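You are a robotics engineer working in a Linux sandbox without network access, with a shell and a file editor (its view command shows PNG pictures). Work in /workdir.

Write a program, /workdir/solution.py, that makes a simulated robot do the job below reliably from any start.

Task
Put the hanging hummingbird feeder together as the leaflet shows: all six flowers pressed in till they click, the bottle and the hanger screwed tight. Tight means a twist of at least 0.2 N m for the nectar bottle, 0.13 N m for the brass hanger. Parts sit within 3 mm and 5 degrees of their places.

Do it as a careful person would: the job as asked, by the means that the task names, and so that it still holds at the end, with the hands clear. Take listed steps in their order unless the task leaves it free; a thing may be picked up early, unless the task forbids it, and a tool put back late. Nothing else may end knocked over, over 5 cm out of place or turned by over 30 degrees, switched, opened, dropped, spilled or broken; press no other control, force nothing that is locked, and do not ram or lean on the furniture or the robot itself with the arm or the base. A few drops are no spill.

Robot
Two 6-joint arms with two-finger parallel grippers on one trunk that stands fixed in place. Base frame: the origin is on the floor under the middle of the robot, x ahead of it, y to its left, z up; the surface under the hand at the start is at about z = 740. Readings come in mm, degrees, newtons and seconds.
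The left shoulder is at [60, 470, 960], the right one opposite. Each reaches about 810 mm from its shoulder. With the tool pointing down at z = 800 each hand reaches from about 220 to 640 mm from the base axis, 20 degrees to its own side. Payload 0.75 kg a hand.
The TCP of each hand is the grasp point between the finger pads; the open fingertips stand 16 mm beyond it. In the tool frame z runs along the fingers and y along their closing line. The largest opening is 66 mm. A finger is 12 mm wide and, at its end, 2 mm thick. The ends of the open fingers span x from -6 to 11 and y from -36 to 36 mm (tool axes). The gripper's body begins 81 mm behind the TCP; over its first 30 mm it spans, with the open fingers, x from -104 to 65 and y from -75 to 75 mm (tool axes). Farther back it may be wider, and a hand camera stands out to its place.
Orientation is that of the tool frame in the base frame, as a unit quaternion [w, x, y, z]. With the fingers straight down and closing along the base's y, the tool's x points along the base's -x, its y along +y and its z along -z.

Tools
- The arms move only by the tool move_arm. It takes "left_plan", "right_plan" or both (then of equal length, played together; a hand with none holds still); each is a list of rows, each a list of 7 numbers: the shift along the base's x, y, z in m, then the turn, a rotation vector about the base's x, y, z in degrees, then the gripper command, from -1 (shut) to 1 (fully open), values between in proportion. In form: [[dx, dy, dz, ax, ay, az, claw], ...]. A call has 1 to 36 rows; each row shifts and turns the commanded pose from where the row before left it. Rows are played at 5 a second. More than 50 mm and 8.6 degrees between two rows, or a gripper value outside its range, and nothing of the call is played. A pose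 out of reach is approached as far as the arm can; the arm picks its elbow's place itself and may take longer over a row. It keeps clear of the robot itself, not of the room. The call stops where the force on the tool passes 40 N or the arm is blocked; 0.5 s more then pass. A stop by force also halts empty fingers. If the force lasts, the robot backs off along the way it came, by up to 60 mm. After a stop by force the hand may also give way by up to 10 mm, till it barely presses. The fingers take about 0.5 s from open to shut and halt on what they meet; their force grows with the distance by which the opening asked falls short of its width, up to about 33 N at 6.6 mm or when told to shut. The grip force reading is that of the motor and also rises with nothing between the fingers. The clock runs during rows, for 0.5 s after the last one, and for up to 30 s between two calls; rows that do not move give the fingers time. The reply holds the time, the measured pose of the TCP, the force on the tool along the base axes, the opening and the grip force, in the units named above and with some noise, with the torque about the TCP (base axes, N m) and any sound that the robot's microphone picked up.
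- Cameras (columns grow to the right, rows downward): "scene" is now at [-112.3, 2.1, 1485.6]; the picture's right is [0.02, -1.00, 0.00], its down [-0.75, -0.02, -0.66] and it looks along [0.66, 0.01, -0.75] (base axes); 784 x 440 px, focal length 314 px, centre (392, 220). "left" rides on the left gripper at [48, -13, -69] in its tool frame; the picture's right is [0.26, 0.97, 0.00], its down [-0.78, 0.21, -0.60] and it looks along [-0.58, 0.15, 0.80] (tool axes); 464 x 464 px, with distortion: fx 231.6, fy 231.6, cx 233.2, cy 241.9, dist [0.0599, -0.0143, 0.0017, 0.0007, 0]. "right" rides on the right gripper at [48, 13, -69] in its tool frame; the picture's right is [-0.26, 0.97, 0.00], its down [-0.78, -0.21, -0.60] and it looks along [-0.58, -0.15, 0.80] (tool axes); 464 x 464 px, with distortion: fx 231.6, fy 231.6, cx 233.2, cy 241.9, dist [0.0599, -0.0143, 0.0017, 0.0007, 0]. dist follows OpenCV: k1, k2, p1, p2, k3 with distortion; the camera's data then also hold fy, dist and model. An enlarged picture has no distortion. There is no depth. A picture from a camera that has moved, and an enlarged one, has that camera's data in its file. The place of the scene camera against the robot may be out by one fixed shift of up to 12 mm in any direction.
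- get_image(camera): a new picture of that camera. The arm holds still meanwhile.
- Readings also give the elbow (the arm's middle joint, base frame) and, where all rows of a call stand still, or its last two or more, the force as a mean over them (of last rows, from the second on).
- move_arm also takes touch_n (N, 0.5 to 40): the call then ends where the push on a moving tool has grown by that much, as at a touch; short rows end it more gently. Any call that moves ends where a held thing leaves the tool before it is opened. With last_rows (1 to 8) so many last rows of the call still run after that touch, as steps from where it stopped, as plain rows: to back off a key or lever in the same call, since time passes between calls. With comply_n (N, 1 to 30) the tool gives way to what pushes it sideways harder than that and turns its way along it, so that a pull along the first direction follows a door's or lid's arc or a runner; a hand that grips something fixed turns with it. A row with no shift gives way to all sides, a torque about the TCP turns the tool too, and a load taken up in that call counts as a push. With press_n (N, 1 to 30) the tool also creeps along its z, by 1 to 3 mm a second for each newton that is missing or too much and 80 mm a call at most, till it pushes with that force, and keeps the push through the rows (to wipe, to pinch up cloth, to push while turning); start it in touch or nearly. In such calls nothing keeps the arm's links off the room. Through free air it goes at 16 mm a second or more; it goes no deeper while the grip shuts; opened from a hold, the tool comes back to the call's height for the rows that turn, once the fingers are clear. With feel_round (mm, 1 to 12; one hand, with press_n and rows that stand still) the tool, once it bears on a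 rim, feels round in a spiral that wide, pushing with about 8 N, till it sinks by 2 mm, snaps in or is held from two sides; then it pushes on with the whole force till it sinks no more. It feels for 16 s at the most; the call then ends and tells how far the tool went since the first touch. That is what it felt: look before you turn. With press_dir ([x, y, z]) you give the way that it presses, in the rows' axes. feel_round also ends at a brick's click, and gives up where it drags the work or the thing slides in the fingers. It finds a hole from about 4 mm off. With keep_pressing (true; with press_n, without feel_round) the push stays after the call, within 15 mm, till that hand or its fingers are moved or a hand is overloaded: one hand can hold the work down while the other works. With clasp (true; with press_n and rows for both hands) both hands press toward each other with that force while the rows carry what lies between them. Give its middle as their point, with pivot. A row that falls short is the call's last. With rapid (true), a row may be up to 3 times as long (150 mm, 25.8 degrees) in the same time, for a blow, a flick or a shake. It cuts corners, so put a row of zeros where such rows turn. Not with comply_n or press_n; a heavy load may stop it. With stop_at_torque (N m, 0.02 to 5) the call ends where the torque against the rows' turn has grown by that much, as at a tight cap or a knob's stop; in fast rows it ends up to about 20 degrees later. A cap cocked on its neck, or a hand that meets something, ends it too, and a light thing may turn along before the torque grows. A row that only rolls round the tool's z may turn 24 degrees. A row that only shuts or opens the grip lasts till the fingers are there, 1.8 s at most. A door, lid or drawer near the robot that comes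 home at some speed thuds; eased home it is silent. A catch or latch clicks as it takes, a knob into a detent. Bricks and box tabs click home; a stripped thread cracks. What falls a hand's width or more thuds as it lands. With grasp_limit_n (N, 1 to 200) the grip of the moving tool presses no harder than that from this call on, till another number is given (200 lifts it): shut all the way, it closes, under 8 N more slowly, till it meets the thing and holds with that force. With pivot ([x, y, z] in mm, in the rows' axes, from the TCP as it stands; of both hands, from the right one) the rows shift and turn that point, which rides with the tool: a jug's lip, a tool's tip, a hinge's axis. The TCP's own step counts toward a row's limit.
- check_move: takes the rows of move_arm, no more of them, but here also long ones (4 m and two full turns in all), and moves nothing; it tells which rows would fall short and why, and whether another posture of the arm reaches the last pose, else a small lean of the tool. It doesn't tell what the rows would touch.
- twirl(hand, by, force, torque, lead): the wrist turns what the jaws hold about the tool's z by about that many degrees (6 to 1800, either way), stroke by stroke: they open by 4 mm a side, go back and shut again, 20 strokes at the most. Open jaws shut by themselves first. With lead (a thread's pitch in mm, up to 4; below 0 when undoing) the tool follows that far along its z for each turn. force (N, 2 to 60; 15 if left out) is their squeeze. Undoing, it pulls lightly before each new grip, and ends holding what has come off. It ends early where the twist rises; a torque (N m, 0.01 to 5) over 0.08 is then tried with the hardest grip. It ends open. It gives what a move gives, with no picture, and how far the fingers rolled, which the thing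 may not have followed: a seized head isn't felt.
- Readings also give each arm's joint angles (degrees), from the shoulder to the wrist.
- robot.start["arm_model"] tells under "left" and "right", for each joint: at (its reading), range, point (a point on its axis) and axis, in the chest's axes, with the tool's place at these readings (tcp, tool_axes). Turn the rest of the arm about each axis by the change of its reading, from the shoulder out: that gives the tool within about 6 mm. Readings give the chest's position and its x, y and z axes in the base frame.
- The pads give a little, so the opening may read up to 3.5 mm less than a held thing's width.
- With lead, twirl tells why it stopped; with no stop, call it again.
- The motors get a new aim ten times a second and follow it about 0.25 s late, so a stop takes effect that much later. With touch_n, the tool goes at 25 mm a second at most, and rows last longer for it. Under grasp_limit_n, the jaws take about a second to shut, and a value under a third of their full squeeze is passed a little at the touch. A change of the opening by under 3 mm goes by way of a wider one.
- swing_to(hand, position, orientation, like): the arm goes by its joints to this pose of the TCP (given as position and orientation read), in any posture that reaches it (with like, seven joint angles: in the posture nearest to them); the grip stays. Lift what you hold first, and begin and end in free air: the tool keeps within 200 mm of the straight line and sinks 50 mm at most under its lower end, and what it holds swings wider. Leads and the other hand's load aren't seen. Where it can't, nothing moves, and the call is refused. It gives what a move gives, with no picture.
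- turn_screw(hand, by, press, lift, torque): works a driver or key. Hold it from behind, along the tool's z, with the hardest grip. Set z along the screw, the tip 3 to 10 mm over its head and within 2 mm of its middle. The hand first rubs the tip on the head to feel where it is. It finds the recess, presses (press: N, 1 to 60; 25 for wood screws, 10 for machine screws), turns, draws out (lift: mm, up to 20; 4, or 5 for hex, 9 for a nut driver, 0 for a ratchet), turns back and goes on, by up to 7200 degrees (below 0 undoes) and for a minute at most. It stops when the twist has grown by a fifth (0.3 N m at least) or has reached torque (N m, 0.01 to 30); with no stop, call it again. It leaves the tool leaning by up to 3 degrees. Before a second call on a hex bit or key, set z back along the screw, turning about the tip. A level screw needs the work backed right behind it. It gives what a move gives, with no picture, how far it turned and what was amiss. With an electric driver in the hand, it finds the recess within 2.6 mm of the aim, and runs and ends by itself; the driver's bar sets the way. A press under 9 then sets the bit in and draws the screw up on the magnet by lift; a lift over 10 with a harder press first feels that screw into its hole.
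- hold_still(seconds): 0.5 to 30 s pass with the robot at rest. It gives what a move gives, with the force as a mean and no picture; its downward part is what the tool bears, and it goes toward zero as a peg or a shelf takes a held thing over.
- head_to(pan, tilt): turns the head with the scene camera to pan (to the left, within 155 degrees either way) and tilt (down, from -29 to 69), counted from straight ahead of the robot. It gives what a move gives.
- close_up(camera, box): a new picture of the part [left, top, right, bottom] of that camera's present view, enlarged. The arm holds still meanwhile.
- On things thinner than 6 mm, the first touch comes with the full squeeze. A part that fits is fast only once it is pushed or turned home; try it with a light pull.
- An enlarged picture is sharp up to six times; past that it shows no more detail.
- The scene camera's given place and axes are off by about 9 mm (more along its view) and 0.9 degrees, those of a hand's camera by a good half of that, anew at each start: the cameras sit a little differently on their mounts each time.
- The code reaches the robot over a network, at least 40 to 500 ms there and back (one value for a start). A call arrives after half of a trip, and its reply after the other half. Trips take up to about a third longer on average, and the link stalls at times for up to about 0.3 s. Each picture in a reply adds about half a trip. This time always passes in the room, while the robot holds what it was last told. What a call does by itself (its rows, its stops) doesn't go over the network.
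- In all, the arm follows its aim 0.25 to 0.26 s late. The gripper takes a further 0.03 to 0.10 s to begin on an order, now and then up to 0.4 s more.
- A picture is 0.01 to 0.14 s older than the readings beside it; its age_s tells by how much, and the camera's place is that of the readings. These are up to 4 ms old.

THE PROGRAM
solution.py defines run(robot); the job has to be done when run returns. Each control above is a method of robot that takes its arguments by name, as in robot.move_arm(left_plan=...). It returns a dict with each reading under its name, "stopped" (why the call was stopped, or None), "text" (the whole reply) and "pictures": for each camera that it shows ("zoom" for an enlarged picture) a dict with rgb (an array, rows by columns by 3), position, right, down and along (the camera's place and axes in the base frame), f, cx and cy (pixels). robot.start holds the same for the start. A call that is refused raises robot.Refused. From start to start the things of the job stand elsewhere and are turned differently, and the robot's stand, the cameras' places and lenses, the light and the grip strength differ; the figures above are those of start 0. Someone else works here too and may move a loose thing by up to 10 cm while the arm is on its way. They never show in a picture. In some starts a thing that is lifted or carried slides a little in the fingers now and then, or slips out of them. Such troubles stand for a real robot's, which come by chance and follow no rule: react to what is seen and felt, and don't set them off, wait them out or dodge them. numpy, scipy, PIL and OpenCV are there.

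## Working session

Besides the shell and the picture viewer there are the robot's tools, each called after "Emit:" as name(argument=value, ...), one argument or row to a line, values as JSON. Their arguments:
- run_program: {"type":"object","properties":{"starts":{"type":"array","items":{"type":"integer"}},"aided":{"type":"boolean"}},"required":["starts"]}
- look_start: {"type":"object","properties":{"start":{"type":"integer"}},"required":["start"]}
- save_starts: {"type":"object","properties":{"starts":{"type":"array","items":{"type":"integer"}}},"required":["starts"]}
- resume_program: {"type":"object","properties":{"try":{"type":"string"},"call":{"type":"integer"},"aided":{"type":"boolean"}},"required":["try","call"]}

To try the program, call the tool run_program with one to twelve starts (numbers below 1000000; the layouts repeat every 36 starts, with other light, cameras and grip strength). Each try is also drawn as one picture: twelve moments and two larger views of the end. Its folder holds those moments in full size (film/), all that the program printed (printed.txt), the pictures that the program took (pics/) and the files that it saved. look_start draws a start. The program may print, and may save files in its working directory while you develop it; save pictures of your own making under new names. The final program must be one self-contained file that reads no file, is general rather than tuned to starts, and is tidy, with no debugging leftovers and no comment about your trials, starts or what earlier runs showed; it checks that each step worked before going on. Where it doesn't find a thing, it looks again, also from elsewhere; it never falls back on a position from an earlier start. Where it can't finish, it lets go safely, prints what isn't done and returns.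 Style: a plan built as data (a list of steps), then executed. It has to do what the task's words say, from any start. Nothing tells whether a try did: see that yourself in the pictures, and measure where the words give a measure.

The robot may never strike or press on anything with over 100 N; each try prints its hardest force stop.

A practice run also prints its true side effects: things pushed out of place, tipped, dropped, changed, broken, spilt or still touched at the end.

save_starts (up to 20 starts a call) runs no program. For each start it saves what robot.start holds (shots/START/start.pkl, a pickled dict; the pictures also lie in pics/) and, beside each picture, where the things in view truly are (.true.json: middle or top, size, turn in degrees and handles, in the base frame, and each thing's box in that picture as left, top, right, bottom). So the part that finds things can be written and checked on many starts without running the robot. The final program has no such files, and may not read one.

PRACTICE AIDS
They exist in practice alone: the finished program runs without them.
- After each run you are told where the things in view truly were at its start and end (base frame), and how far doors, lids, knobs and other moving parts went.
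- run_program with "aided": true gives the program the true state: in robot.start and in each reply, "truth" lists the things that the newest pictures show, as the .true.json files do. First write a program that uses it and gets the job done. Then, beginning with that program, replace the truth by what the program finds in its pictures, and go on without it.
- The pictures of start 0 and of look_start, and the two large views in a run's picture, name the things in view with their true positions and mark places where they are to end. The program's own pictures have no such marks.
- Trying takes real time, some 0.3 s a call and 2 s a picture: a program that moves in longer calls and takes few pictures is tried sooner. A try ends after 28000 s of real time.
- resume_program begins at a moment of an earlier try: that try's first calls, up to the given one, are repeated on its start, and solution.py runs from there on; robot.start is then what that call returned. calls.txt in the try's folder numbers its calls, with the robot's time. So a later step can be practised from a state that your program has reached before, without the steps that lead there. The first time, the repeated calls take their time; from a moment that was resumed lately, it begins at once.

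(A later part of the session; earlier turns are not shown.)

```bash
cd /workdir && cat src/d_view.py src/e_belief.py src/f_arm.py
```

```text
# -------------------------------------------------------------------- vision

WOOD = np.array([190.0, 160.0, 115.0])


def likeness(rgb, colour):
    """How much white-balanced pixels look like a colour: above 0 they do, 1 is certain."""
    r, g, b = np.moveaxis(rgb, -1, 0)
    top = np.maximum(np.maximum(r, g), b) + 12
    if colour == RED:
        return ((r - 2 * g + b) / top - 0.10) / 0.17
    if colour == YELLOW:
        return ((np.minimum(r, g * 1.15) - b) / top - 0.47) / 0.12
    if colour == GREEN:
        return ((g - np.maximum(r, b)) / top - 0.05) / 0.15
    if colour == WHITE:
        return np.minimum((b / top - 0.72) / 0.12, (top - 100) / 30)
    return (100 - top) / 25


class Fit(NamedTuple):
    """A part's pose in a camera's frame, with how well the picture bears it out."""
    frame: np.ndarray
    information: np.ndarray = np.zeros((6, 6))
    pull: np.ndarray = np.zeros(6)
    support: float = 0.0
    seen: int = 0


class View:
    """One picture with its lens; points are in the camera's own frame."""

    def __init__(self, picture, camera, gains=1.0):
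        self.camera = camera
        self.rgb = picture["rgb"].astype(np.float32) * np.float32(gains)
        self.size = np.array(self.rgb.shape[1::-1])
        self.focal = np.array([picture["f"], picture.get("fy", picture["f"])])
        self.centre = np.array([picture["cx"], picture["cy"]]) - 0.5
        self.lens = np.array(picture.get("dist", np.zeros(5)), float)
        axes = np.stack([picture["right"], picture["down"], picture["along"]], 1)
        self.reported = pose(picture["position"], Rotation.from_matrix(axes).as_matrix())
        self.blocked = np.zeros(self.rgb.shape[:2], np.uint8)

    def project(self, points):
        flat = points[..., :2] / np.maximum(points[..., 2:], 1.0)
        x, y = flat[..., 0], flat[..., 1]
        k1, k2, p1, p2, _ = self.lens
        r2 = np.minimum(x * x + y * y, 3.0)
        bend = np.stack([2 * p1 * x * y + p2 * (r2 + 2 * x * x),
                         p1 * (r2 + 2 * y * y) + 2 * p2 * x * y], -1)
        return (flat * (1 + k1 * r2 + k2 * r2 * r2)[..., None] + bend) * self.focal + self.centre

    def rays(self, pixels):
        flat = (np.asarray(pixels, float).reshape(-1, 1, 2) - self.centre) / self.focal
        flat = cv2.undistortPoints(flat, np.eye(3), self.lens)[:, 0]
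        return unit(np.c_[flat, np.ones(len(flat))])

    def sample(self, pixels):
        pixels = pixels.astype(np.float32)
        return cv2.remap(self.rgb, pixels[..., 0], pixels[..., 1], cv2.INTER_LINEAR,
                         borderMode=cv2.BORDER_REPLICATE)

    def shows(self, pixels, margin=3):
        inside = ((pixels > margin) & (pixels < self.size - 1 - margin)).all(-1)
        index = np.clip(np.nan_to_num(pixels), 0, self.size - 1).astype(int)
        return inside & (self.blocked[index[..., 1], index[..., 0]] == 0)

    def scale(self, point):
        """Pixels to the mm at a point."""
        return self.focal[0] / max(point[2], 20.0)

    def normals(self, frame, points, tangents):
        step = self.project(apply(frame, points + 0.05 * tangents)) - self.project(apply(frame, points))
        return unit(step) @ [[0, 1], [-1, 0]]

    def cast(self, things, pixels):
        """Colour, distance and index of the first of these (shape, frame) pairs at each pixel."""
        rays = self.rays(pixels)
        colours, owners = np.full(len(rays), NOTHING), np.full(len(rays), -1)
        depths = np.full(len(rays), np.inf)
        for index, (shape, frame) in enumerate(things):
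            near = np.flatnonzero(norm(np.cross(rays, apply(frame, shape.middle)), axis=1) < shape.extent + 1)
            if len(near):
                colour, depth = shape.cast(inv(frame)[:3, 3], rays[near] @ frame[:3, :3])
                first = depth < depths[near]
                colours[near[first]], depths[near[first]], owners[near[first]] = colour[first], depth[first], index
        return colours, depths, owners

    def outline(self, shape, frame, others=()):
        """Points of the part where one colour borders on another, with their normals."""
        eye = inv(frame)[:3, 3]
        spacing = min(5.0 / self.scale(apply(frame, shape.middle)), shape.radius / 5)
        points, tangents = shape.contour(eye, spacing)
        pixels, normals = self.project(apply(frame, points)), self.normals(frame, points, tangents)
        keep = self.shows(pixels) & (apply(frame, points)[:, 2] > 20)
        points, pixels, normals = points[keep], pixels[keep], normals[keep]
        if len(points) == 0:
            return points, normals, np.zeros((0, 2), int)
        things, across = [(shape, frame), *others], np.array([-1, 1])[:, None, None] * normals
        colours, depths, owners = (a.reshape(2, -1) for a in self.cast(things, pixels + 0.1 * across))
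        width = np.where((colours == WHITE) & (owners > 0), 6.0, 1.5)
        farther = self.cast(things, pixels + width[..., None] * across)[0].reshape(2, -1)
        keep = (colours[0] != colours[1]) & (colours == farther).all(0) & (owners == 0).any(0)
        keep &= norm(points - eye, axis=1) < depths.min(0) + 4
        return points[keep], normals[keep], colours[:, keep].T

    def edges(self, pixels, normals, sides, span):
        """Offsets along the normals to the nearest strong edge between the expected colours."""
        step = max(0.5, span / 14)
        gap = int(round(max(1.0, self.focal[0] / 500, step) / step))
        count = int(span / step) + 2 * gap
        offsets = np.arange(-count, count + 1) * step
        strips = self.sample(pixels[:, None] + offsets[None, :, None] * normals[:, None])
        smooth = ndimage.gaussian_filter1d(strips, gap * 0.6, axis=1, mode="nearest")
        strength = norm(smooth[:, 3 * gap:-gap] - smooth[:, gap:-3 * gap], axis=2)
        before, after = smooth[:, :-4 * gap], smooth[:, 4 * gap:]
        offsets = offsets[2 * gap:-2 * gap]
        contrast = np.zeros_like(strength)
        for side, (own, other) in enumerate(((before, after), (after, before))):
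            for colour in set(sides[:, side]) - {NOTHING}:
                rows = sides[:, side] == colour
                if colour == DARK:
                    change = 2 * np.log((other[rows].max(2) + 5) / (own[rows].max(2) + 5))
                else:
                    inside = np.minimum(likeness(own[rows], colour), 1.4)
                    change = np.minimum(inside - likeness(other[rows], colour), 2 * inside + 2)
                contrast[rows] = np.maximum(contrast[rows], np.clip(change - 0.25, 0, 1))
        peaks = np.zeros_like(strength, bool)
        peaks[:, 1:-1] = (strength[:, 1:-1] >= strength[:, :-2]) & (strength[:, 1:-1] > strength[:, 2:])
        merit = peaks * contrast * np.sqrt(strength) * (1 - 0.5 * (offsets / span) ** 2)
        best = np.clip(merit.argmax(1), 1, len(offsets) - 2)
        rows = np.arange(len(pixels))
        low, mid, high = (strength[rows, best + k] for k in (-1, 0, 1))
        fine = np.clip(0.5 * (high - low) / np.maximum(2 * mid - low - high, 1e-6), -0.5, 0.5)
        return offsets[best] + fine * step, merit[rows, best] > 0.5

    def align(self, outline, placed, doubt, reach, close):
        """Pull an outline onto the picture's edges, which lie within reach (pixels).

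        placed(change) is the pose for six small changes, whose prior covariance is doubt.
        """
        prior, change = inv(doubt), np.zeros(6)
        blur = max(1.0, self.focal[0] / 700)
        spans = np.geomspace(max(reach, 3 * blur), 2.5 * blur, 4)
        for span in [*spans, spans[-1]]:
            points, normals, sides = outline(placed(change))
            if len(points) < 8:
                return Fit(placed(np.zeros(6)))
            pixels = self.project(apply(placed(change), points))
            offsets, found = self.edges(pixels, normals, sides, span)
            slopes = np.stack([((self.project(apply(placed(change + 0.01 * e), points)) - pixels)
                                * normals).sum(1) / 0.01 for e in np.eye(6)], 1)
            noise, step = max(span / 4, 0.6 * blur), np.zeros(6)
            for _ in range(5):
                weights = found / (1 + ((slopes @ step - offsets) / noise) ** 2) ** 2 / noise ** 2
                weights *= min(1.0, 60 / len(points))
                information = (slopes.T * weights) @ slopes
                step = np.linalg.solve(information + prior, (slopes.T * weights) @ offsets - prior @ change)
            change = change + step
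        agree = found & (abs(slopes @ step - offsets) < max(1.2 * blur, close))
        return Fit(placed(change), information, prior @ change, float(agree.mean()), int(agree.sum()))

    def refine(self, shape, frame, doubt, reach=3.0, others=()):
        """Fit a part whose edges lie within reach (mm) of where frame puts them."""
        scale = self.scale(apply(frame, shape.middle))
        return self.align(lambda at: self.outline(shape, at, others),
                          lambda change: nudged(frame, change, shape.middle), doubt, reach * scale, 0.35 * scale)

    def match(self, shape, frame, reach, others=()):
        """Slide a part's colours over the picture by up to reach (mm): the best pose and its score."""
        middle = apply(frame, shape.middle)
        corners = np.clip(self.project(apply(frame, shape.hull)), -20, self.size + 20)
        cell = max(1.0, np.ptp(corners, axis=0).max() / (40 + shape.extent / 3))
        count = np.ceil(np.ptp(corners, axis=0) / cell).astype(int) + 9
        slide = int(min(reach * self.scale(middle) / cell, 120)) + 1
        pixels = grid(*(np.arange(-slide, n + slide) - 4 for n in count)) * cell + corners.min(0)
        drawn = self.cast([(shape, frame), *others], pixels[slide:-slide, slide:-slide])
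        colours, _, owners = (a.reshape(count) for a in drawn)
        rgb, shown = self.sample(pixels), self.shows(pixels, 0).astype(np.float32)
        hits, weights = np.zeros((2, 2 * slide + 1, 2 * slide + 1))
        for colour in shape.colours:
            inside = (colours == colour) & (owners == 0)
            if inside.sum() > 3:
                band = ndimage.binary_dilation(inside, iterations=3) & (colours != colour)
                alike = 0.5 + likeness(rgb, colour)
                if colour == DARK:
                    alike = 3 - 3.5 * rgb.max(2) / (ndimage.grey_closing(rgb.max(2), size=11) + 1)
                    band[:] = False
                alike = np.clip(alike, 0, 1).astype(np.float32) * shown
                template = inside - band * (0.2 if colour == WHITE else 0.8)
                area = cv2.matchTemplate(shown, inside.astype(np.float32), cv2.TM_CCORR)
                share = cv2.matchTemplate(alike, template.astype(np.float32), cv2.TM_CCORR)
                hits += share / np.maximum(area, 0.7 * inside.sum()) * inside.sum() ** 0.25
                weights += inside.sum() ** 0.25
        scores = hits / np.maximum(weights, 1e-9)
        best = np.array(np.unravel_index(scores.argmax(), scores.shape))
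        ray = self.rays(self.project(middle) + (best - slide) * cell)[0]
        return shifted(frame, ray * middle[2] / ray[2] - middle), float(scores.max())

    def quality(self, shape, fit, others):
        """How well both the edges and the colours bear a fit out, up to 1."""
        return fit.support * self.match(shape, fit.frame, 0, others)[1] if fit.seen > 10 else 0.0

    def find_fingers(self, tool, opening):
        """Fit the fingertips; tool is about where the tool frame lies in the camera's."""
        points, tangents = [], []
        for side in (-1, 1):
            edge = (FINGER_EDGE + [0, opening / 2, 0]) * [1, side, 1]
            for first, count in ((0, 14), (1, 5), (3, 14)):
                points += list(np.linspace(edge[first], edge[first + 1], count + 2)[1:-1])
                tangents += [unit(edge[first + 1] - edge[first]) * side] * count
        points, tangents = np.array(points), np.array(tangents)
        guesses = [shifted(tool, offset) for offset in grid(*[np.arange(-12, 13, 2.0)] * 3).reshape(-1, 3)]
        pixels = self.project(np.array([apply(guess, points) for guess in guesses]))
        across = 4 * self.normals(tool, points, tangents)
        lighter = np.log((self.sample(pixels - across).max(2) + 5) / (self.sample(pixels + across).max(2) + 5))
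        guess = guesses[np.clip(lighter, -0.3, 0.5).sum(1).argmax()]
        sides = np.tile([NOTHING, DARK], (len(points), 1))
        return self.align(lambda at: (points, self.normals(at, points, tangents), sides),
                          lambda change: nudged(guess, change), np.diag([25, 25, 25, 1, 1, 1.0]), 8, 1)

    def block_fingers(self, tool, opening):
        """Mark what the fingers hide."""
        wedges = []
        for side in (-1, 1):
            edge = self.project(apply(tool, (FINGER_EDGE + [0, opening / 2, 0]) * [1, side, 1]))
            ends = [edge[a] + 900 * unit(edge[a] - edge[b]) for a, b in ((4, 3), (0, 1))]
            wedges.append(np.r_[edge, ends].round().astype(np.int32))
        for wedge in wedges if opening > 15 else [cv2.convexHull(np.concatenate(wedges))]:
            cv2.fillPoly(self.blocked, [wedge], 1)
        grey = (self.rgb.max(2) < 105) & (np.ptp(self.rgb, axis=2) < 22)
        bulge = cv2.morphologyEx(grey.astype(np.uint8), cv2.MORPH_OPEN, np.ones((17, 17)))
        self.blocked |= bulge & cv2.dilate(self.blocked, np.ones((61, 61)))
        self.blocked = cv2.dilate(self.blocked, np.ones((7, 7)))


# ---------------------------------------------------------------- estimation

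def variance(shift, turning):
    """Covariance of three shifts and three turns; each is one deviation or three."""
    return np.diag(np.r_[np.broadcast_to(shift, 3), np.broadcast_to(turning, 3)] ** 2.0)


def swivel(doubt, lever):
    """A covariance about one point, carried over to a point that lies this far from it."""
    carry = np.eye(6)
    carry[:3, 3:] = np.radians(np.cross(np.eye(3), lever).T)
    return carry @ doubt @ carry.T


class Belief:
    """A Kalman filter over named blocks of six errors: of cameras, joints and parts."""

    def __init__(self):
        self.rows, self.mean, self.covariance = {}, np.zeros(0), np.zeros((0, 0))

    def __getitem__(self, name):
        return self.mean[self.rows[name]]

    def fade(self, name, keep, fresh):
        """Keep a share of what is known of a block and add fresh doubt."""
        if name not in self.rows:
            self.rows[name] = np.arange(6) + len(self.mean)
            self.mean, self.covariance = np.pad(self.mean, (0, 6)), np.pad(self.covariance, (0, 6))
        rows = self.rows[name]
        self.mean[rows] *= keep
        self.covariance[rows] *= keep
        self.covariance[:, rows] *= keep
        self.covariance[np.ix_(rows, rows)] += fresh

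    def slopes(self, names, function):
        value, slopes = function(), np.zeros((6, len(self.mean)))
        for row in np.concatenate([self.rows[name] for name in dict.fromkeys(names)]):
            self.mean[row] += 1e-3
            slopes[:, row] = (function() - value) / 1e-3
            self.mean[row] -= 1e-3
        return value, slopes

    def doubt(self, names, function):
        _, slopes = self.slopes(names, function)
        return slopes @ self.covariance @ slopes.T

    def learn(self, names, miss, noise, gate=40.0):
        """Take in that miss() should be zero, unless that is too much of a surprise."""
        before = self.mean.copy()
        for _ in range(2):
            value, slopes = self.slopes(names, miss)
            value = value + slopes @ (before - self.mean)
            weight = inv(slopes @ self.covariance @ slopes.T + noise)
            gain = self.covariance @ slopes.T @ weight
            self.mean = before - gain @ value
        if value @ weight @ value > gate:
            self.mean = before
            return False
        rest = np.eye(len(before)) - gain @ slopes
        self.covariance = rest @ self.covariance @ rest.T + gain @ noise @ gain.T
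        return True

    def learn_fit(self, names, predict, fit, about, blur):
        """Take in a fit of what predict() places in the camera's frame; blur is the model's error."""
        noise = inv(fit.information + 1e-4 * np.eye(6))
        return self.learn(names, lambda: difference(fit.frame, predict(), about) - noise @ fit.pull, noise + blur)


class Part:
    """A part at rest on the table, or riding on a carrier: an arm or another part."""

    def __init__(self, name, belief, frame, doubt):
        self.name, self.kind, self.shape = name, KINDS[name], KINDS[name].shape
        self.belief, self.fitted, self.threaded = belief, False, False
        self.put(frame, doubt)

    def put(self, frame, doubt, carrier=None):
        """Start afresh from a pose; doubt is in the axes of the carrier, or else of the base."""
        self.carrier, self.anchored = carrier, inv(carrier.frame()) @ frame if carrier else frame
        self.belief.fade(self, 0.0, doubt)

    def loosen(self, doubt):
        """Allow for its having moved."""
        self.belief.fade(self, 1.0, doubt)

    def blocks(self):
        return [self] + (self.carrier.blocks() if self.carrier else [])

    def root(self):
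        """What it stands or moves with."""
        return self.carrier.root() if isinstance(self.carrier, Part) else self.carrier or self

    def local(self):
        """Its pose in the carrier's frame."""
        middle = pose(apply(self.anchored, self.shape.middle))
        return nudged(middle, self.belief[self]) @ inv(middle) @ self.anchored

    def frame(self):
        return self.carrier.frame() @ self.local() if self.carrier else self.local()

    def middle(self):
        return apply(self.frame(), self.shape.middle)


# ---------------------------------------------------------------------- arms

class Arm:
    """One arm: its readings, its true pose by the belief, and moves that allow for its friction."""

    FLEX = variance(0.9, 0.25)
    PLAY = np.array([0.13, 1.1, 0.4, 0.2, 0.25, 0.2])
    LEAST_MOVE = np.array([0.0, 0.5, 0.9, 0.7, 0.0, 0.7])

    def __init__(self, robot, hand, belief):
        self.robot, self.hand, self.belief = robot, hand, belief
        self.kinematics = Kinematics(robot.start["arm_model"][hand], np.array(robot.start["chest position"]))
        belief.fade((hand, "joints"), 0.0, variance((1.5, 2.0, 2.0), (2.0, 2.0, 3.0)))
        belief.fade((hand, "flex"), 0.0, self.FLEX)
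        belief.fade((hand, "mount"), 0.0, variance(3.5, 0.4))
        self.lead, self.claw, self.q = np.zeros(6), WIDE_OPEN, None
        self.read(robot.start)
        self.mount = inv(self.kinematics.tool(self.q)) @ View(robot.start["pictures"][hand], hand).reported

    def read(self, reply):
        w, *xyz = reply[self.hand + "_orientation"]
        q = self.kinematics.joints(pose(reply[self.hand + "_position"], Rotation.from_quat([*xyz, w]).as_matrix()))
        if self.q is not None:
            keep = np.exp(-norm(q - self.q) / 60)
            self.belief.fade((self.hand, "flex"), keep, (1 - keep ** 2) * self.FLEX)
        self.q, self.reply = q, reply
        self.opening, self.force = reply[self.hand + "_opening"], np.array(reply[self.hand + "_force"])

    def tool(self, q=None):
        """Where the tool truly is at these readings."""
        q = self.q if q is None else q
        return nudged(self.kinematics.tool(q + self.belief[self.hand, "joints"]), self.belief[self.hand, "flex"])

    def frame(self):
        return self.tool()

    def blocks(self):
        return [(self.hand, "joints"), (self.hand, "flex")]

    def joints(self, tool):
        """The readings at which the tool truly has this pose."""
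        flex = nudged(np.eye(4), self.belief[self.hand, "flex"])
        return self.kinematics.joints(tool @ inv(flex)) - self.belief[self.hand, "joints"]

    def slack(self, tool):
        offsets = self.belief[self.hand, "joints"]
        q = self.kinematics.joints(tool)
        return min(self.kinematics.slack(q), self.kinematics.slack(q - offsets))

    def camera(self):
        """The hand camera in the tool frame."""
        return nudged(self.mount, self.belief[self.hand, "mount"])

    def line(self, start, end, step=20.0):
        """Joint readings along a straight line of the tool."""
        gap = difference(start, end)
        count = int(max(norm(gap[:3]) / step, norm(gap[3:]) / 5)) + 1
        path = [self.joints(blend(start, end, (k + 1) / count)) for k in range(count)]
        return list(np.clip(path, *self.kinematics.LIMITS.T))

    def arc(self, start, end, step=35.0):
        """Joint readings along an eased straight line of the joints."""
        gap = difference(self.tool(start), self.tool(end))
        count = int(1.5 * max(norm(gap[:3]) / step, abs(end - start).max() / 9, norm(gap[3:]) / 7.5)) + 1
        return [start + (end - start) * (0.5 - 0.5 * np.cos(np.pi * (k + 1) / count)) for k in range(count)]

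    def send(self, rows, **options):
        plan = [[*(row[:3] / 1000), *row[3:], 2 * self.claw / WIDE_OPEN - 1] for row in rows]
        self.read(self.robot.move_arm(**{self.hand + "_plan": np.array(plan).tolist()}, **options))
        return self.reply["stopped"]

    def follow(self, path, settle=0, **options):
        """Go through these joint readings; the command leads each joint by its play. Tells of a stop."""
        aims, last, lead = [self.q + self.lead], self.q, self.lead
        for q in path:
            moving = abs(q - last) > 0.02
            lead = np.where(moving, np.sign(q - last) * self.PLAY, lead)
            last = np.where(moving, q, last)
            aims.append(q + lead)
        rows = []
        for a, b in itertools.pairwise(self.kinematics.tool(aim) for aim in aims):
            row = np.r_[b[:3, 3] - a[:3, 3], turn_vector(b[:3, :3] @ a[:3, :3].T)]
            count = int(max(norm(row[:3]) / 49, norm(row[3:]) / 8.5)) + 1
            rows += [row / count] * count
        rows += [np.zeros(6)] * settle
        for first in range(0, len(rows), 36):
            if self.send(rows[first:first + 36], **options):
                self.lead = np.zeros(6)
                return self.reply["stopped"]
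        self.lead = lead
        return None

    def step_to(self, goal, point):
        """Readings that bring a point of the tool to its goal without tiny moves of joints that stick."""
        def miss(q):
            tool = self.tool(q)
            return np.r_[(apply(tool, point) - apply(goal, point)) * (1, 1, 0.5),
                         0.2 * turn_vector(tool[:3, :3] @ goal[:3, :3].T)]

        q, free = np.clip(self.joints(goal), *self.kinematics.LIMITS.T), np.ones(6, bool)
        slopes = np.stack([miss(q + 0.01 * e) - miss(q) for e in np.eye(6)], 1) / 0.01
        for joint in (5, 3, 2, 1):
            if abs(q - self.q)[joint] < self.LEAST_MOVE[joint]:
                q[joint], free[joint] = self.q[joint], False
                q[free] -= np.linalg.lstsq(slopes[:, free], miss(q), rcond=None)[0]
        return q

    def reach(self, goal, point=FINGERTIP, tolerance=0.8, step=15.0, tries=4):
        """Go straight to a true pose and correct what the readings show to be missing."""
        for _ in range(tries):
            q = self.step_to(goal, point)
            if self.follow(self.line(self.tool(), self.tool(q), step), settle=2):
                break
            miss = apply(goal, point) - apply(self.tool(), point)
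            if norm(miss[:2]) < tolerance and abs(miss[2]) < 4.5:
                break
        return self.reply["stopped"]

    def pushing(self, force):
        """The options that make a call push straight down."""
        lower = self.kinematics.tool(self.joints(shifted(self.tool(), -10 * UP)))
        return {"press_n": force, "press_dir": unit(lower[:3, 3] - self.kinematics.tool(self.q)[:3, 3]).tolist()}

    def press(self, force, rows, **options):
        """Creep straight down till the tool pushes with this force."""
        self.lead = np.zeros(6)
        return self.send(np.zeros((rows, 6)), **self.pushing(force), **options)

    def twist(self, centre, angle, step, force):
        """Turn clockwise about an upright axis while pushing down."""
        start, count = shifted(self.tool(), -centre), int(np.ceil(angle / step))
        path = [self.joints(pose(centre, about_z(-angle * (k + 1) / count)) @ start) for k in range(count)]
        return self.follow(path, **self.pushing(force))

    def torque(self):
        """The twist that the wrist bears against a clockwise turn."""
        return -self.kinematics.tool(self.q)[:3, 2] @ self.reply[self.hand + "_ft_torque"]

    def grip(self, opening, **options):
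        self.claw = float(np.clip(opening, 0, WIDE_OPEN))
        self.send(np.zeros((2, 6)), **options)
```

```bash
cd /workdir && cat src/g_world.py
```

```text
# ----------------------------------------------------------------- the table

class Slab(NamedTuple):
    """A raised flat on the table: the pose of its top, its half sizes and its corner radius."""
    top: np.ndarray
    half: tuple
    rounding: float = 0.0

    def aside(self, points):
        beyond = abs(apply(inv(self.top), points)[..., :2]) - self.half
        return norm(np.maximum(beyond, 0), axis=-1) + np.minimum(beyond.max(-1), 0) - self.rounding

    def distance(self, points):
        gaps = np.stack([self.aside(points), points[..., 2] - self.top[2, 3]], -1)
        return norm(np.maximum(gaps, 0), axis=-1) + np.minimum(gaps.max(-1), 0)


BOARD = ((0, 0, 9), (130, 120))
BLOCKS = [((-58, -75, 21), (64, 41)), ((77, 62, 25), (31, 31))]
BARS = [((52, 0, 19), (7, 100)), ((-52, 0, 19), (7, 100))]
BLOCK_HOLES = np.array([(x, y, 21) for x in (-104, -58, -12) for y in (-97, -53)] + [(77, 62, 25)], float)
ROBOT_DECK = Slab(pose((0, 0, 835)), (195, 700))
CELL = 3.0
MAP = grid(*(np.arange(low, high, CELL) for low, high in WORKSPACE.T + [(0, 70), (0, 0)]), [TABLE])[:, :, 0]


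class World:
    """What the cameras have shown of the table and the parts on it."""

    ZOOM = 4

    def __init__(self, robot):
        self.robot, self.belief = robot, Belief()
        self.arms = {hand: Arm(robot, hand, self.belief) for hand in HANDS}
        self.parts, self.boards, self.slabs, self.holes, self.refuted, self.gains = [], [], [], [], [], {}
        self.room, self.leeway = np.zeros(MAP.shape[:2]), np.full(MAP.shape[:2], 200.0)
        self.belief.fade("scene", 0.0, variance(8.0, 0.7))

    # cameras

    def eye(self, view):
        """The true pose of the camera that has just taken this picture."""
        if view.camera == "scene":
            return nudged(view.reported, self.belief["scene"])
        arm = self.arms[view.camera]
        return arm.tool(view.q) @ arm.camera()

    def eye_blocks(self, view):
        return ["scene"] if view.camera == "scene" else [(view.camera, "mount"), *self.arms[view.camera].blocks()]

    def develop(self, picture, camera):
        """A view with its white balance taken from the wood, and the fingers masked."""
        view = View(picture, camera, self.gains.get(camera, 1.0))
        arm = self.arms.get(camera)
        if arm:
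            arm.q = view.q = arm.kinematics.joints(view.reported @ inv(arm.mount))
            view.block_fingers(inv(arm.camera()), arm.opening)
        if camera not in self.gains:
            rgb, shown = self.overhead(view, 0)
            rgb = rgb[shown & (rgb.max(2) > 70)]
            warmth = rgb[:, 0] / (rgb[:, 2] + 1)
            wood = rgb[(warmth > np.percentile(warmth, 45)) & (warmth < np.percentile(warmth, 80))]
            self.gains[camera] = WOOD / np.median(wood, axis=0)
            view.rgb *= np.float32(self.gains[camera])
        return view

    def hand_view(self, arm):
        return self.develop(self.robot.get_image(camera=arm.hand)["pictures"][arm.hand], arm.hand)

    def scene_view(self):
        """The whole table, pieced together from enlarged pictures."""
        whole = View(self.robot.get_image(camera="scene")["pictures"]["scene"], "scene")
        corners = np.r_[grid(*WORKSPACE.T, [TABLE]).reshape(-1, 3), [[700, 0, TABLE + 170]]]
        pixels = whole.project(apply(inv(self.eye(whole)), corners))
        tile = whole.size // self.ZOOM
        counts = np.minimum(np.ceil(np.ptp(pixels, axis=0) / tile), self.ZOOM).astype(int)
        first = np.clip((pixels.min(0) + pixels.max(0) - counts * tile) // 2, 0, whole.size - counts * tile)
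        tiles = [[self.robot.close_up(camera="scene", box=[*map(float, corner), *map(float, corner + tile)])
                  ["pictures"]["zoom"] for corner in column]
                 for column in first + grid(*map(range, counts)) * tile]
        rgb = np.hstack([np.vstack([piece["rgb"] for piece in column]) for column in tiles])
        return self.develop(dict(tiles[0][0], rgb=rgb), "scene")

    def overhead(self, view, height):
        """The picture as seen from straight above, true at a height over the table."""
        points = apply(inv(self.eye(view)), MAP + UP * height)
        pixels = view.project(points)
        return view.sample(pixels), view.shows(pixels) & (points[..., 2] > 50)

    def find_fingers(self, arm, view):
        fit = view.find_fingers(inv(arm.camera()), arm.opening)
        return fit.support > 0.6 and self.belief.learn_fit(
            [(arm.hand, "mount")], lambda: inv(arm.camera()), fit, np.zeros(3), variance(0.25, 0.2))

    # boards and free room

    def find_boards(self, view):
        rgb, shown = self.overhead(view, BOARD[0][2])
        coloured = np.max([likeness(rgb, colour) for colour in (RED, GREEN, YELLOW)], axis=0) > 0
        grey = np.clip((rgb[..., 2] / (rgb.max(2) + 1) - 0.74) / 0.08, -1, 1) * (shown & ~coloured)
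        grey = np.pad(np.where(rgb.max(2) < 60, 0, grey), 30).astype(np.float32)
        patch = grid(*[np.arange(-64, 65) * CELL] * 2, [0])[:, :, 0]
        yaws, scores = np.arange(-90, 90, 1.5), []
        for yaw in yaws:
            aside = Slab(pose(axes=about_z(yaw)), BOARD[1]).aside(patch)
            template = np.select([aside < -15, aside < 0, aside < 12], [0.3, 1, -1], 0)
            scores.append(cv2.matchTemplate(grey, (template / abs(template).sum()).astype(np.float32), cv2.TM_CCORR))
        scores, self.boards = np.array(scores), []
        middles = MAP[34:-34, 34:-34]
        while scores.max() > 0.4:
            k, i, j = np.unravel_index(scores.argmax(), scores.shape)
            scores[:, norm(middles - middles[i, j], axis=2) < 220] = 0
            fits = [self.align_board(view, pose(middles[i, j], about_z(yaws[k] + quarter))) for quarter in (0, 90)]
            frames = [self.eye(view) @ fit.frame @ pose(axes=about_z(half))
                      for fit in sorted(fits, key=lambda fit: -fit.seen) for half in (0, 180)]
            holes = [self.dark_holes(view, frame) for frame in frames]
            frame = frames[np.argmax(holes) if max(holes) > 2 else 0]
            self.boards.append((view.reported, inv(self.eye(view)) @ frame, BLOCKS if max(holes) > 2 else BARS))
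        self.lay_boards()

    def lay_boards(self):
        """Put the boards where the scene camera, as now calibrated, saw them."""
        self.slabs, self.holes = [], []
        for reported, seen, holders in self.boards:
            eye = nudged(reported, self.belief["scene"])
            ray = eye[:3, :3] @ seen[:3, 3]
            frame = pose(eye[:3, 3] + ray * (TABLE - eye[2, 3]) / ray[2], about_z(heading((eye @ seen)[:3, 0])))
            self.slabs += [Slab(frame @ pose(top), half) for top, half in [BOARD, *holders]]
            if holders == BLOCKS:
                self.holes += [Slab(frame @ pose((x, y, BOARD[0][2])), (0, 0), radius)
                               for (x, y, _), radius in zip(BLOCK_HOLES, [8] * 6 + [17])]

    def align_board(self, view, board):
        """Pull a board's pose onto the outline of its top."""
        corners = np.array([(1, 1, 1), (-1, 1, 1), (-1, -1, 1), (1, -1, 1), (1, 1, 1)]) * (*BOARD[1], BOARD[0][2])
        points = np.concatenate([np.linspace(a, b, 40)[2:-2] for a, b in itertools.pairwise(corners)])
        tangents = np.repeat(unit(np.diff(corners, axis=0)), 36, axis=0)
        guess = inv(self.eye(view)) @ board
        sides = np.tile([WHITE, NOTHING], (len(points), 1))
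        return view.align(lambda at: (points, view.normals(at, points, tangents), sides),
                          lambda change: nudged(guess, change), variance((5, 5, 0.01), (0.01, 0.01, 2)),
                          9 * view.scale(guess[:3, 3]), view.scale(guess[:3, 3]))

    def dark_holes(self, view, board):
        """How many round dark spots lie where a board with this pose has its small holes."""
        near = grid(*[np.arange(-12, 13, 1.5)] * 2, [0]).reshape(-1, 3)
        rim = np.array([about_z(angle)[:, 0] * 7.5 for angle in range(0, 360, 45)])
        light = [view.sample(view.project(apply(inv(self.eye(view)) @ board, BLOCK_HOLES[:6, None] + near + offset)))
                 .min(2) for offset in [np.zeros(3), *rim]]
        return int(((np.min(light[1:], axis=0) - 1.6 * light[0]).max(1) > 10).sum())

    def not_wood(self, view, height):
        rgb, shown = self.overhead(view, height)
        coloured = np.max([likeness(rgb, colour) for colour in (RED, GREEN, YELLOW, WHITE)], axis=0) > -0.4
        return coloured | (likeness(rgb, DARK) > 0) | ~shown

    def find_room(self, view):
        """How far each place is from the table's edge and from foreign things, and from the tall ones at the back."""
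        pixels = view.project(apply(inv(self.eye(view)), MAP))
        known = (view.cast(self.things(view), pixels)[2] >= 0).reshape(MAP.shape[:2])
        for slab in self.slabs:
            known |= slab.aside(MAP) < 10
        foreign = self.not_wood(view, 0) & ~ndimage.binary_dilation(known, iterations=4)
        foreign = ndimage.binary_opening(np.pad(foreign, 3, constant_values=True), iterations=2)
        self.room = CELL * ndimage.distance_transform_edt(~foreign)[3:-3, 3:-3]
        self.room = np.minimum(self.room, WORKSPACE[1, 0] - 60 - MAP[..., 0])
        tall = foreign[3:-3, 3:-3] & (MAP[..., 0] > 600)
        for height in (40, 80, 120, 160):
            tall &= ndimage.binary_dilation(self.not_wood(view, height), iterations=2)
        labels, _ = ndimage.label(ndimage.binary_opening(tall, iterations=2))
        tall = np.isin(labels, labels[-4]) & (labels > 0)
        tall[-1] = True
        self.leeway = CELL * ndimage.distance_transform_edt(~tall)

    def wall_distance(self, points):
        cells = np.clip((points[:, :2] - WORKSPACE[0]) // CELL, 0, np.array(MAP.shape[:2]) - 1).astype(int)
        return np.maximum(self.leeway[cells[:, 0], cells[:, 1]] - 10, points[:, 2] - TABLE - 280)

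    def floor(self, points, margin=0.0):
        """The height of what a thing would stand on at these places."""
        slabs = self.slabs + [Slab(part.frame() @ pose(UP * 5), (0, 0), part.shape.radius)
                              for part in self.parts if part.fitted and part.name == "cover"]
        heights = [np.where(slab.aside(points) < margin, slab.top[2, 3], TABLE) for slab in slabs]
        floor = np.max([np.full(points.shape[:-1], TABLE), *heights], axis=0)
        for hole in self.holes:
            floor[hole.aside(points) < -margin] = hole.top[2, 3]
        return floor

    def lowered(self, shape, frame, along=UP):
        """The frame slid along a direction till the part rests."""
        for _ in range(3):
            hull = apply(frame, shape.hull)
            frame = shifted(frame, along / along[2] * (self.floor(hull) - hull[:, 2]).max())
        return frame

    def rest_doubt(self, shape, frame, aside):
        """The doubt about a part that was lowered; it is larger where it may lean on an edge."""
        hull = apply(frame, shape.hull)
        feet = hull[hull[:, 2] < hull[:, 2].min() + 2]
        if np.ptp([self.floor(feet, -5), self.floor(feet, 5)]) > 1:
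            return variance((aside, aside, 5), (5, 5, 30))
        if 10 < tilt_of(frame) < 170:
            spin = np.r_[0, 0, 0, 10 * frame[:3, 2]]
            return variance((aside, aside, 1), (2.5, 2.5, 30)) + np.outer(spin, spin)
        return variance((aside, aside, 0.4), (0.4, 0.4, 30))

    # parts

    def things(self, view, but=None):
        eye = inv(self.eye(view))
        return [(part.shape, eye @ part.frame()) for part in self.parts if part is not but]

    def take_in(self, view, part, fit):
        middle = apply(fit.frame, part.shape.middle)
        error = 0.2 + 0.3 / view.scale(middle)
        ray = middle @ fit.frame[:3, :3] * error / part.shape.extent
        blur = variance(0.5 * error, np.degrees(error / part.shape.extent) * np.array([1, 1, 2]))
        blur[:3, :3] += np.outer(ray, ray)
        return self.belief.learn_fit(self.eye_blocks(view) + part.blocks(),
                                     lambda: inv(self.eye(view)) @ part.frame(), fit, part.shape.middle, blur)

    def best_fit(self, view, kind, guess, doubt, reach, others):
        """The best of the fits from as many turns about the axis as the doubt calls for."""
        turns = [0.0]
        if kind.period and doubt[5, 5] > 10 ** 2:
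            turns = np.arange(0, kind.period, kind.period / 4) - kind.period / 2
        return max((view.refine(kind.shape, guess @ pose(axes=about_z(angle)), doubt, reach, others)
                    for angle in turns), key=lambda fit: fit.support * fit.seen ** 0.3)

    def sight(self, view, part):
        """Correct the belief by the part's outline. True if seen, False if missed, None if out of view."""
        def predict():
            return inv(self.eye(view)) @ part.frame()

        guess, shape, others = predict(), part.shape, self.things(view, part)
        middle = apply(guess, shape.middle)
        if middle[2] < 25 or shape.extent * view.scale(middle) < 8:
            return None
        shown = len(view.outline(shape, guess, others)[0])
        if shown < 14 or (view.camera == "scene" and isinstance(part.carrier, Arm)):
            return None
        doubt = self.belief.doubt(self.eye_blocks(view) + part.blocks(),
                                  lambda: difference(guess, predict(), shape.middle))
        reach = 2 + 2.5 * np.sqrt(np.trace(doubt[:3, :3]))
        if part.kind.count > 1 and reach > 30:
            return None
        if reach > 5:
            guess, _ = view.match(shape, guess, reach, others)
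        reach = min(reach, 2 + shape.extent / 12)
        fit = self.best_fit(view, part.kind, guess, 2 * doubt + variance(1.3, 0.7), reach, others)
        if fit.support > 0.55 and fit.seen > 10 and self.take_in(view, part, fit):
            return True
        return False if shown > 14 + shape.extent / 3 else None

    def observe(self, view):
        """Sight all parts, the large ones first."""
        seen = {part: self.sight(view, part) for part in sorted(self.parts, key=lambda part: -part.shape.extent)}
        self.lay_boards()
        return seen

    def jolt(self, shift, spin):
        """Allow for the feeder having been pushed about, and its ring and cover turned."""
        for part in self.parts:
            if part.fitted and part.name in ("basin", "ring", "cover"):
                part.loosen(variance((0.1, 0.1, 0), (0, 0, spin)) if part.carrier else variance((shift, shift, 0), 0))

    def seek(self, view, part, spreads):
        """Sight a part that was missed, allowing for more and more movement."""
        before = self.belief.covariance.copy()
        for spread in spreads:
            if part.fitted:
                self.jolt(spread, min(3 * spread, 25))
            elif part.carrier:
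                part.loosen(variance(spread, 2.5 * spread))
            else:
                part.loosen(variance((spread, spread, 0.4), (0.5, 0.5, 3 * spread)))
            if self.sight(view, part):
                return True
        self.belief.covariance = before
        return False

    def landmarks(self):
        """The large parts of the feeder, the largest first."""
        marks = [part for part in self.parts if part.fitted and part.shape.radius > 20]
        return sorted(marks, key=lambda part: -part.shape.extent)

    def review(self, view):
        """Find the feeder again, and forget the loose parts that are not where they were."""
        if any(self.seek(view, mark, (3, 45)) for mark in self.landmarks()):
            self.jolt(1, 20)
        seen = self.observe(view)
        for cover in (mark for mark in self.landmarks() if mark.name == "cover"):
            self.count_ports(view, cover)
        self.parts[:] = [part for part in self.parts if part.fitted or isinstance(part.carrier, Arm)
                         or seen[part] or self.seek(view, part, (3,))]

    def count_ports(self, view, cover):
        """Of the six turns at which the cover looks the same, take the one that has the flowers right."""
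        petals = [apply(part.local(), (x, y, 17)) for part in self.parts if part.carrier is cover
                  for x, y in ((7, 0), (0, 7), (-7, 0), (0, -7))]
        if petals:
            turns = [pose(axes=about_z(angle)) for angle in range(0, 360, 60)]
            pixels = view.project(np.array([apply(inv(self.eye(view)) @ cover.frame() @ spin, petals) for spin in turns]))
            yellow = (likeness(view.sample(pixels), YELLOW) > 0).sum(1)
            if yellow.max() > yellow[0] + 2:
                cover.anchored = cover.anchored @ turns[yellow.argmax()]

    def candidates(self, view, name, tilt, seed, reach, but=None):
        """(quality, name, pose at rest, fit) for a kind of part that lies at one tilt near a pixel."""
        kind, eye, others = KINDS[name], self.eye(view), self.things(view, but)
        ray, shape = eye[:3, :3] @ view.rays(seed)[0], kind.shape
        mark = UP * [profile[:, 1].mean() for colour, profile, _ in shape.bodies if colour == kind.colour][-1]
        matches = []
        for yaw in range(0, 360, 24) if tilt % 180 else np.arange(0, kind.period or 1, 30):
            axes = about_z(yaw) @ turn((tilt, 0, 0))
            frame = self.lowered(shape, pose(eye[:3, 3] + 100 * ray - axes @ mark, axes), ray)
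            matches.append(view.match(shape, inv(eye) @ frame, reach, others))
        for frame, score in sorted(matches, key=lambda match: -match[1])[:2 if tilt % 180 else 1]:
            if score > 0.3:
                frame = self.lowered(shape, eye @ frame, eye[:3, :3] @ apply(frame, shape.middle))
                own = np.kron(np.eye(2), frame[:3, :3])
                doubt = own.T @ (self.rest_doubt(shape, frame, 6.0) + variance(1.0, 0.7)) @ own
                fit = self.best_fit(view, kind, inv(eye) @ frame, doubt, 2 + shape.extent / 10, others)
                refuted = sum(kind is other and abs(tilt_of(place) - tilt) < 20 and norm((place - frame)[:3, 3]) < 15
                              for other, place in self.refuted)
                odds = 0.87 ** kind.rests.index(tilt) * 0.7 ** refuted
                yield view.quality(shape, fit, others) * odds, name, frame, fit

    def explain(self, view, names, seed, reach):
        """Candidates for a patch: standing parts first, and lying ones unless it is plain already."""
        found = []
        for rank in range(4):
            for name in names:
                for tilt in KINDS[name].rests[rank:rank + 1]:
                    found += self.candidates(view, name, tilt, seed, reach)
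            if max((quality for quality, *_ in found), default=0) > 0.68:
                break
        return found

    def missing(self):
        return [name for name, kind in KINDS.items() if sum(part.name == name for part in self.parts) < kind.count]

    def patches(self, view, colour, within):
        """Middle (pixel), radius and area (mm) of each unexplained patch of a colour over the table."""
        eye = self.eye(view)
        mask = (likeness(cv2.blur(view.rgb, (3, 3)), colour) > 0.1) & (view.blocked == 0)
        explained = np.zeros_like(mask)
        if len(rows):
            explained[rows, columns] = view.cast(self.things(view), np.c_[columns, rows])[0] == colour
        mask &= ~ndimage.binary_dilation(explained, iterations=4)
        _, _, boxes, middles = cv2.connectedComponentsWithStats(mask.astype(np.uint8))
        for (_, _, *size, area), seed in zip(boxes[1:], middles[1:]):
            ray = eye[:3, :3] @ view.rays(seed)[0]
            if ray[2] < -0.15:
                places = [eye[:3, 3] + ray * (TABLE + height - eye[2, 3]) / ray[2] for height in (15, 120)]
                scale = view.scale(apply(inv(eye), places[0]))
                if any(within(place) for place in places[:2 if colour == RED else 1]) and area > 25:
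                    yield seed, max(size) / 2 / scale, area / scale ** 2

    def detect(self, view, within=lambda place: ((place[:2] > WORKSPACE[0]) & (place[:2] < WORKSPACE[1])).all()):
        """Add the missing parts that this picture shows."""
        for colour in (RED, GREEN, YELLOW):
            added = True
            while added and (names := [name for name in self.missing() if KINDS[name].colour == colour]):
                found, added = [], False
                for seed, radius, area in self.patches(view, colour, within):
                    likely = [name for name in names
                              if area > 6 * KINDS[name].shape.radius and radius < 4 * KINDS[name].shape.extent]
                    found += self.explain(view, likely, seed, radius + 4)
                for quality, name, frame, fit in sorted(found, key=lambda candidate: -candidate[0]):
                    if quality > 0.33 and name in self.missing():
                        added |= self.adopt(view, name, frame, fit)

    def adopt(self, view, name, rest, fit):
        """Make a part of a fit, unless it lies in one that is known."""
        shape, frame = KINDS[name].shape, self.eye(view) @ fit.frame
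        spot = view.project(apply(fit.frame, shape.middle))
        for other in self.parts:
            apart = norm(view.project(apply(inv(self.eye(view)), other.middle())) - spot)
            if other.kind.colour == KINDS[name].colour and apart < 10 * view.scale(fit.frame[:3, 3]):
                return False
            if np.mean(other.shape.distance(apply(inv(other.frame()) @ frame, shape.hull)) < -2) > 0.1:
                return False
        if tilt_of(rest) % 180 < 1 or tilt_of(rest) > 179:
            frame = pose(frame[:3, 3], swing(frame[:3, 2], rest[:3, 2]) @ frame[:3, :3])
        frame = self.lowered(shape, frame, apply(frame, shape.middle) - self.eye(view)[:3, 3])
        part = Part(name, self.belief, frame, self.rest_doubt(shape, frame, 40.0))
        if not self.take_in(view, part, fit):
            return False
        self.parts.append(part)
        return True
```

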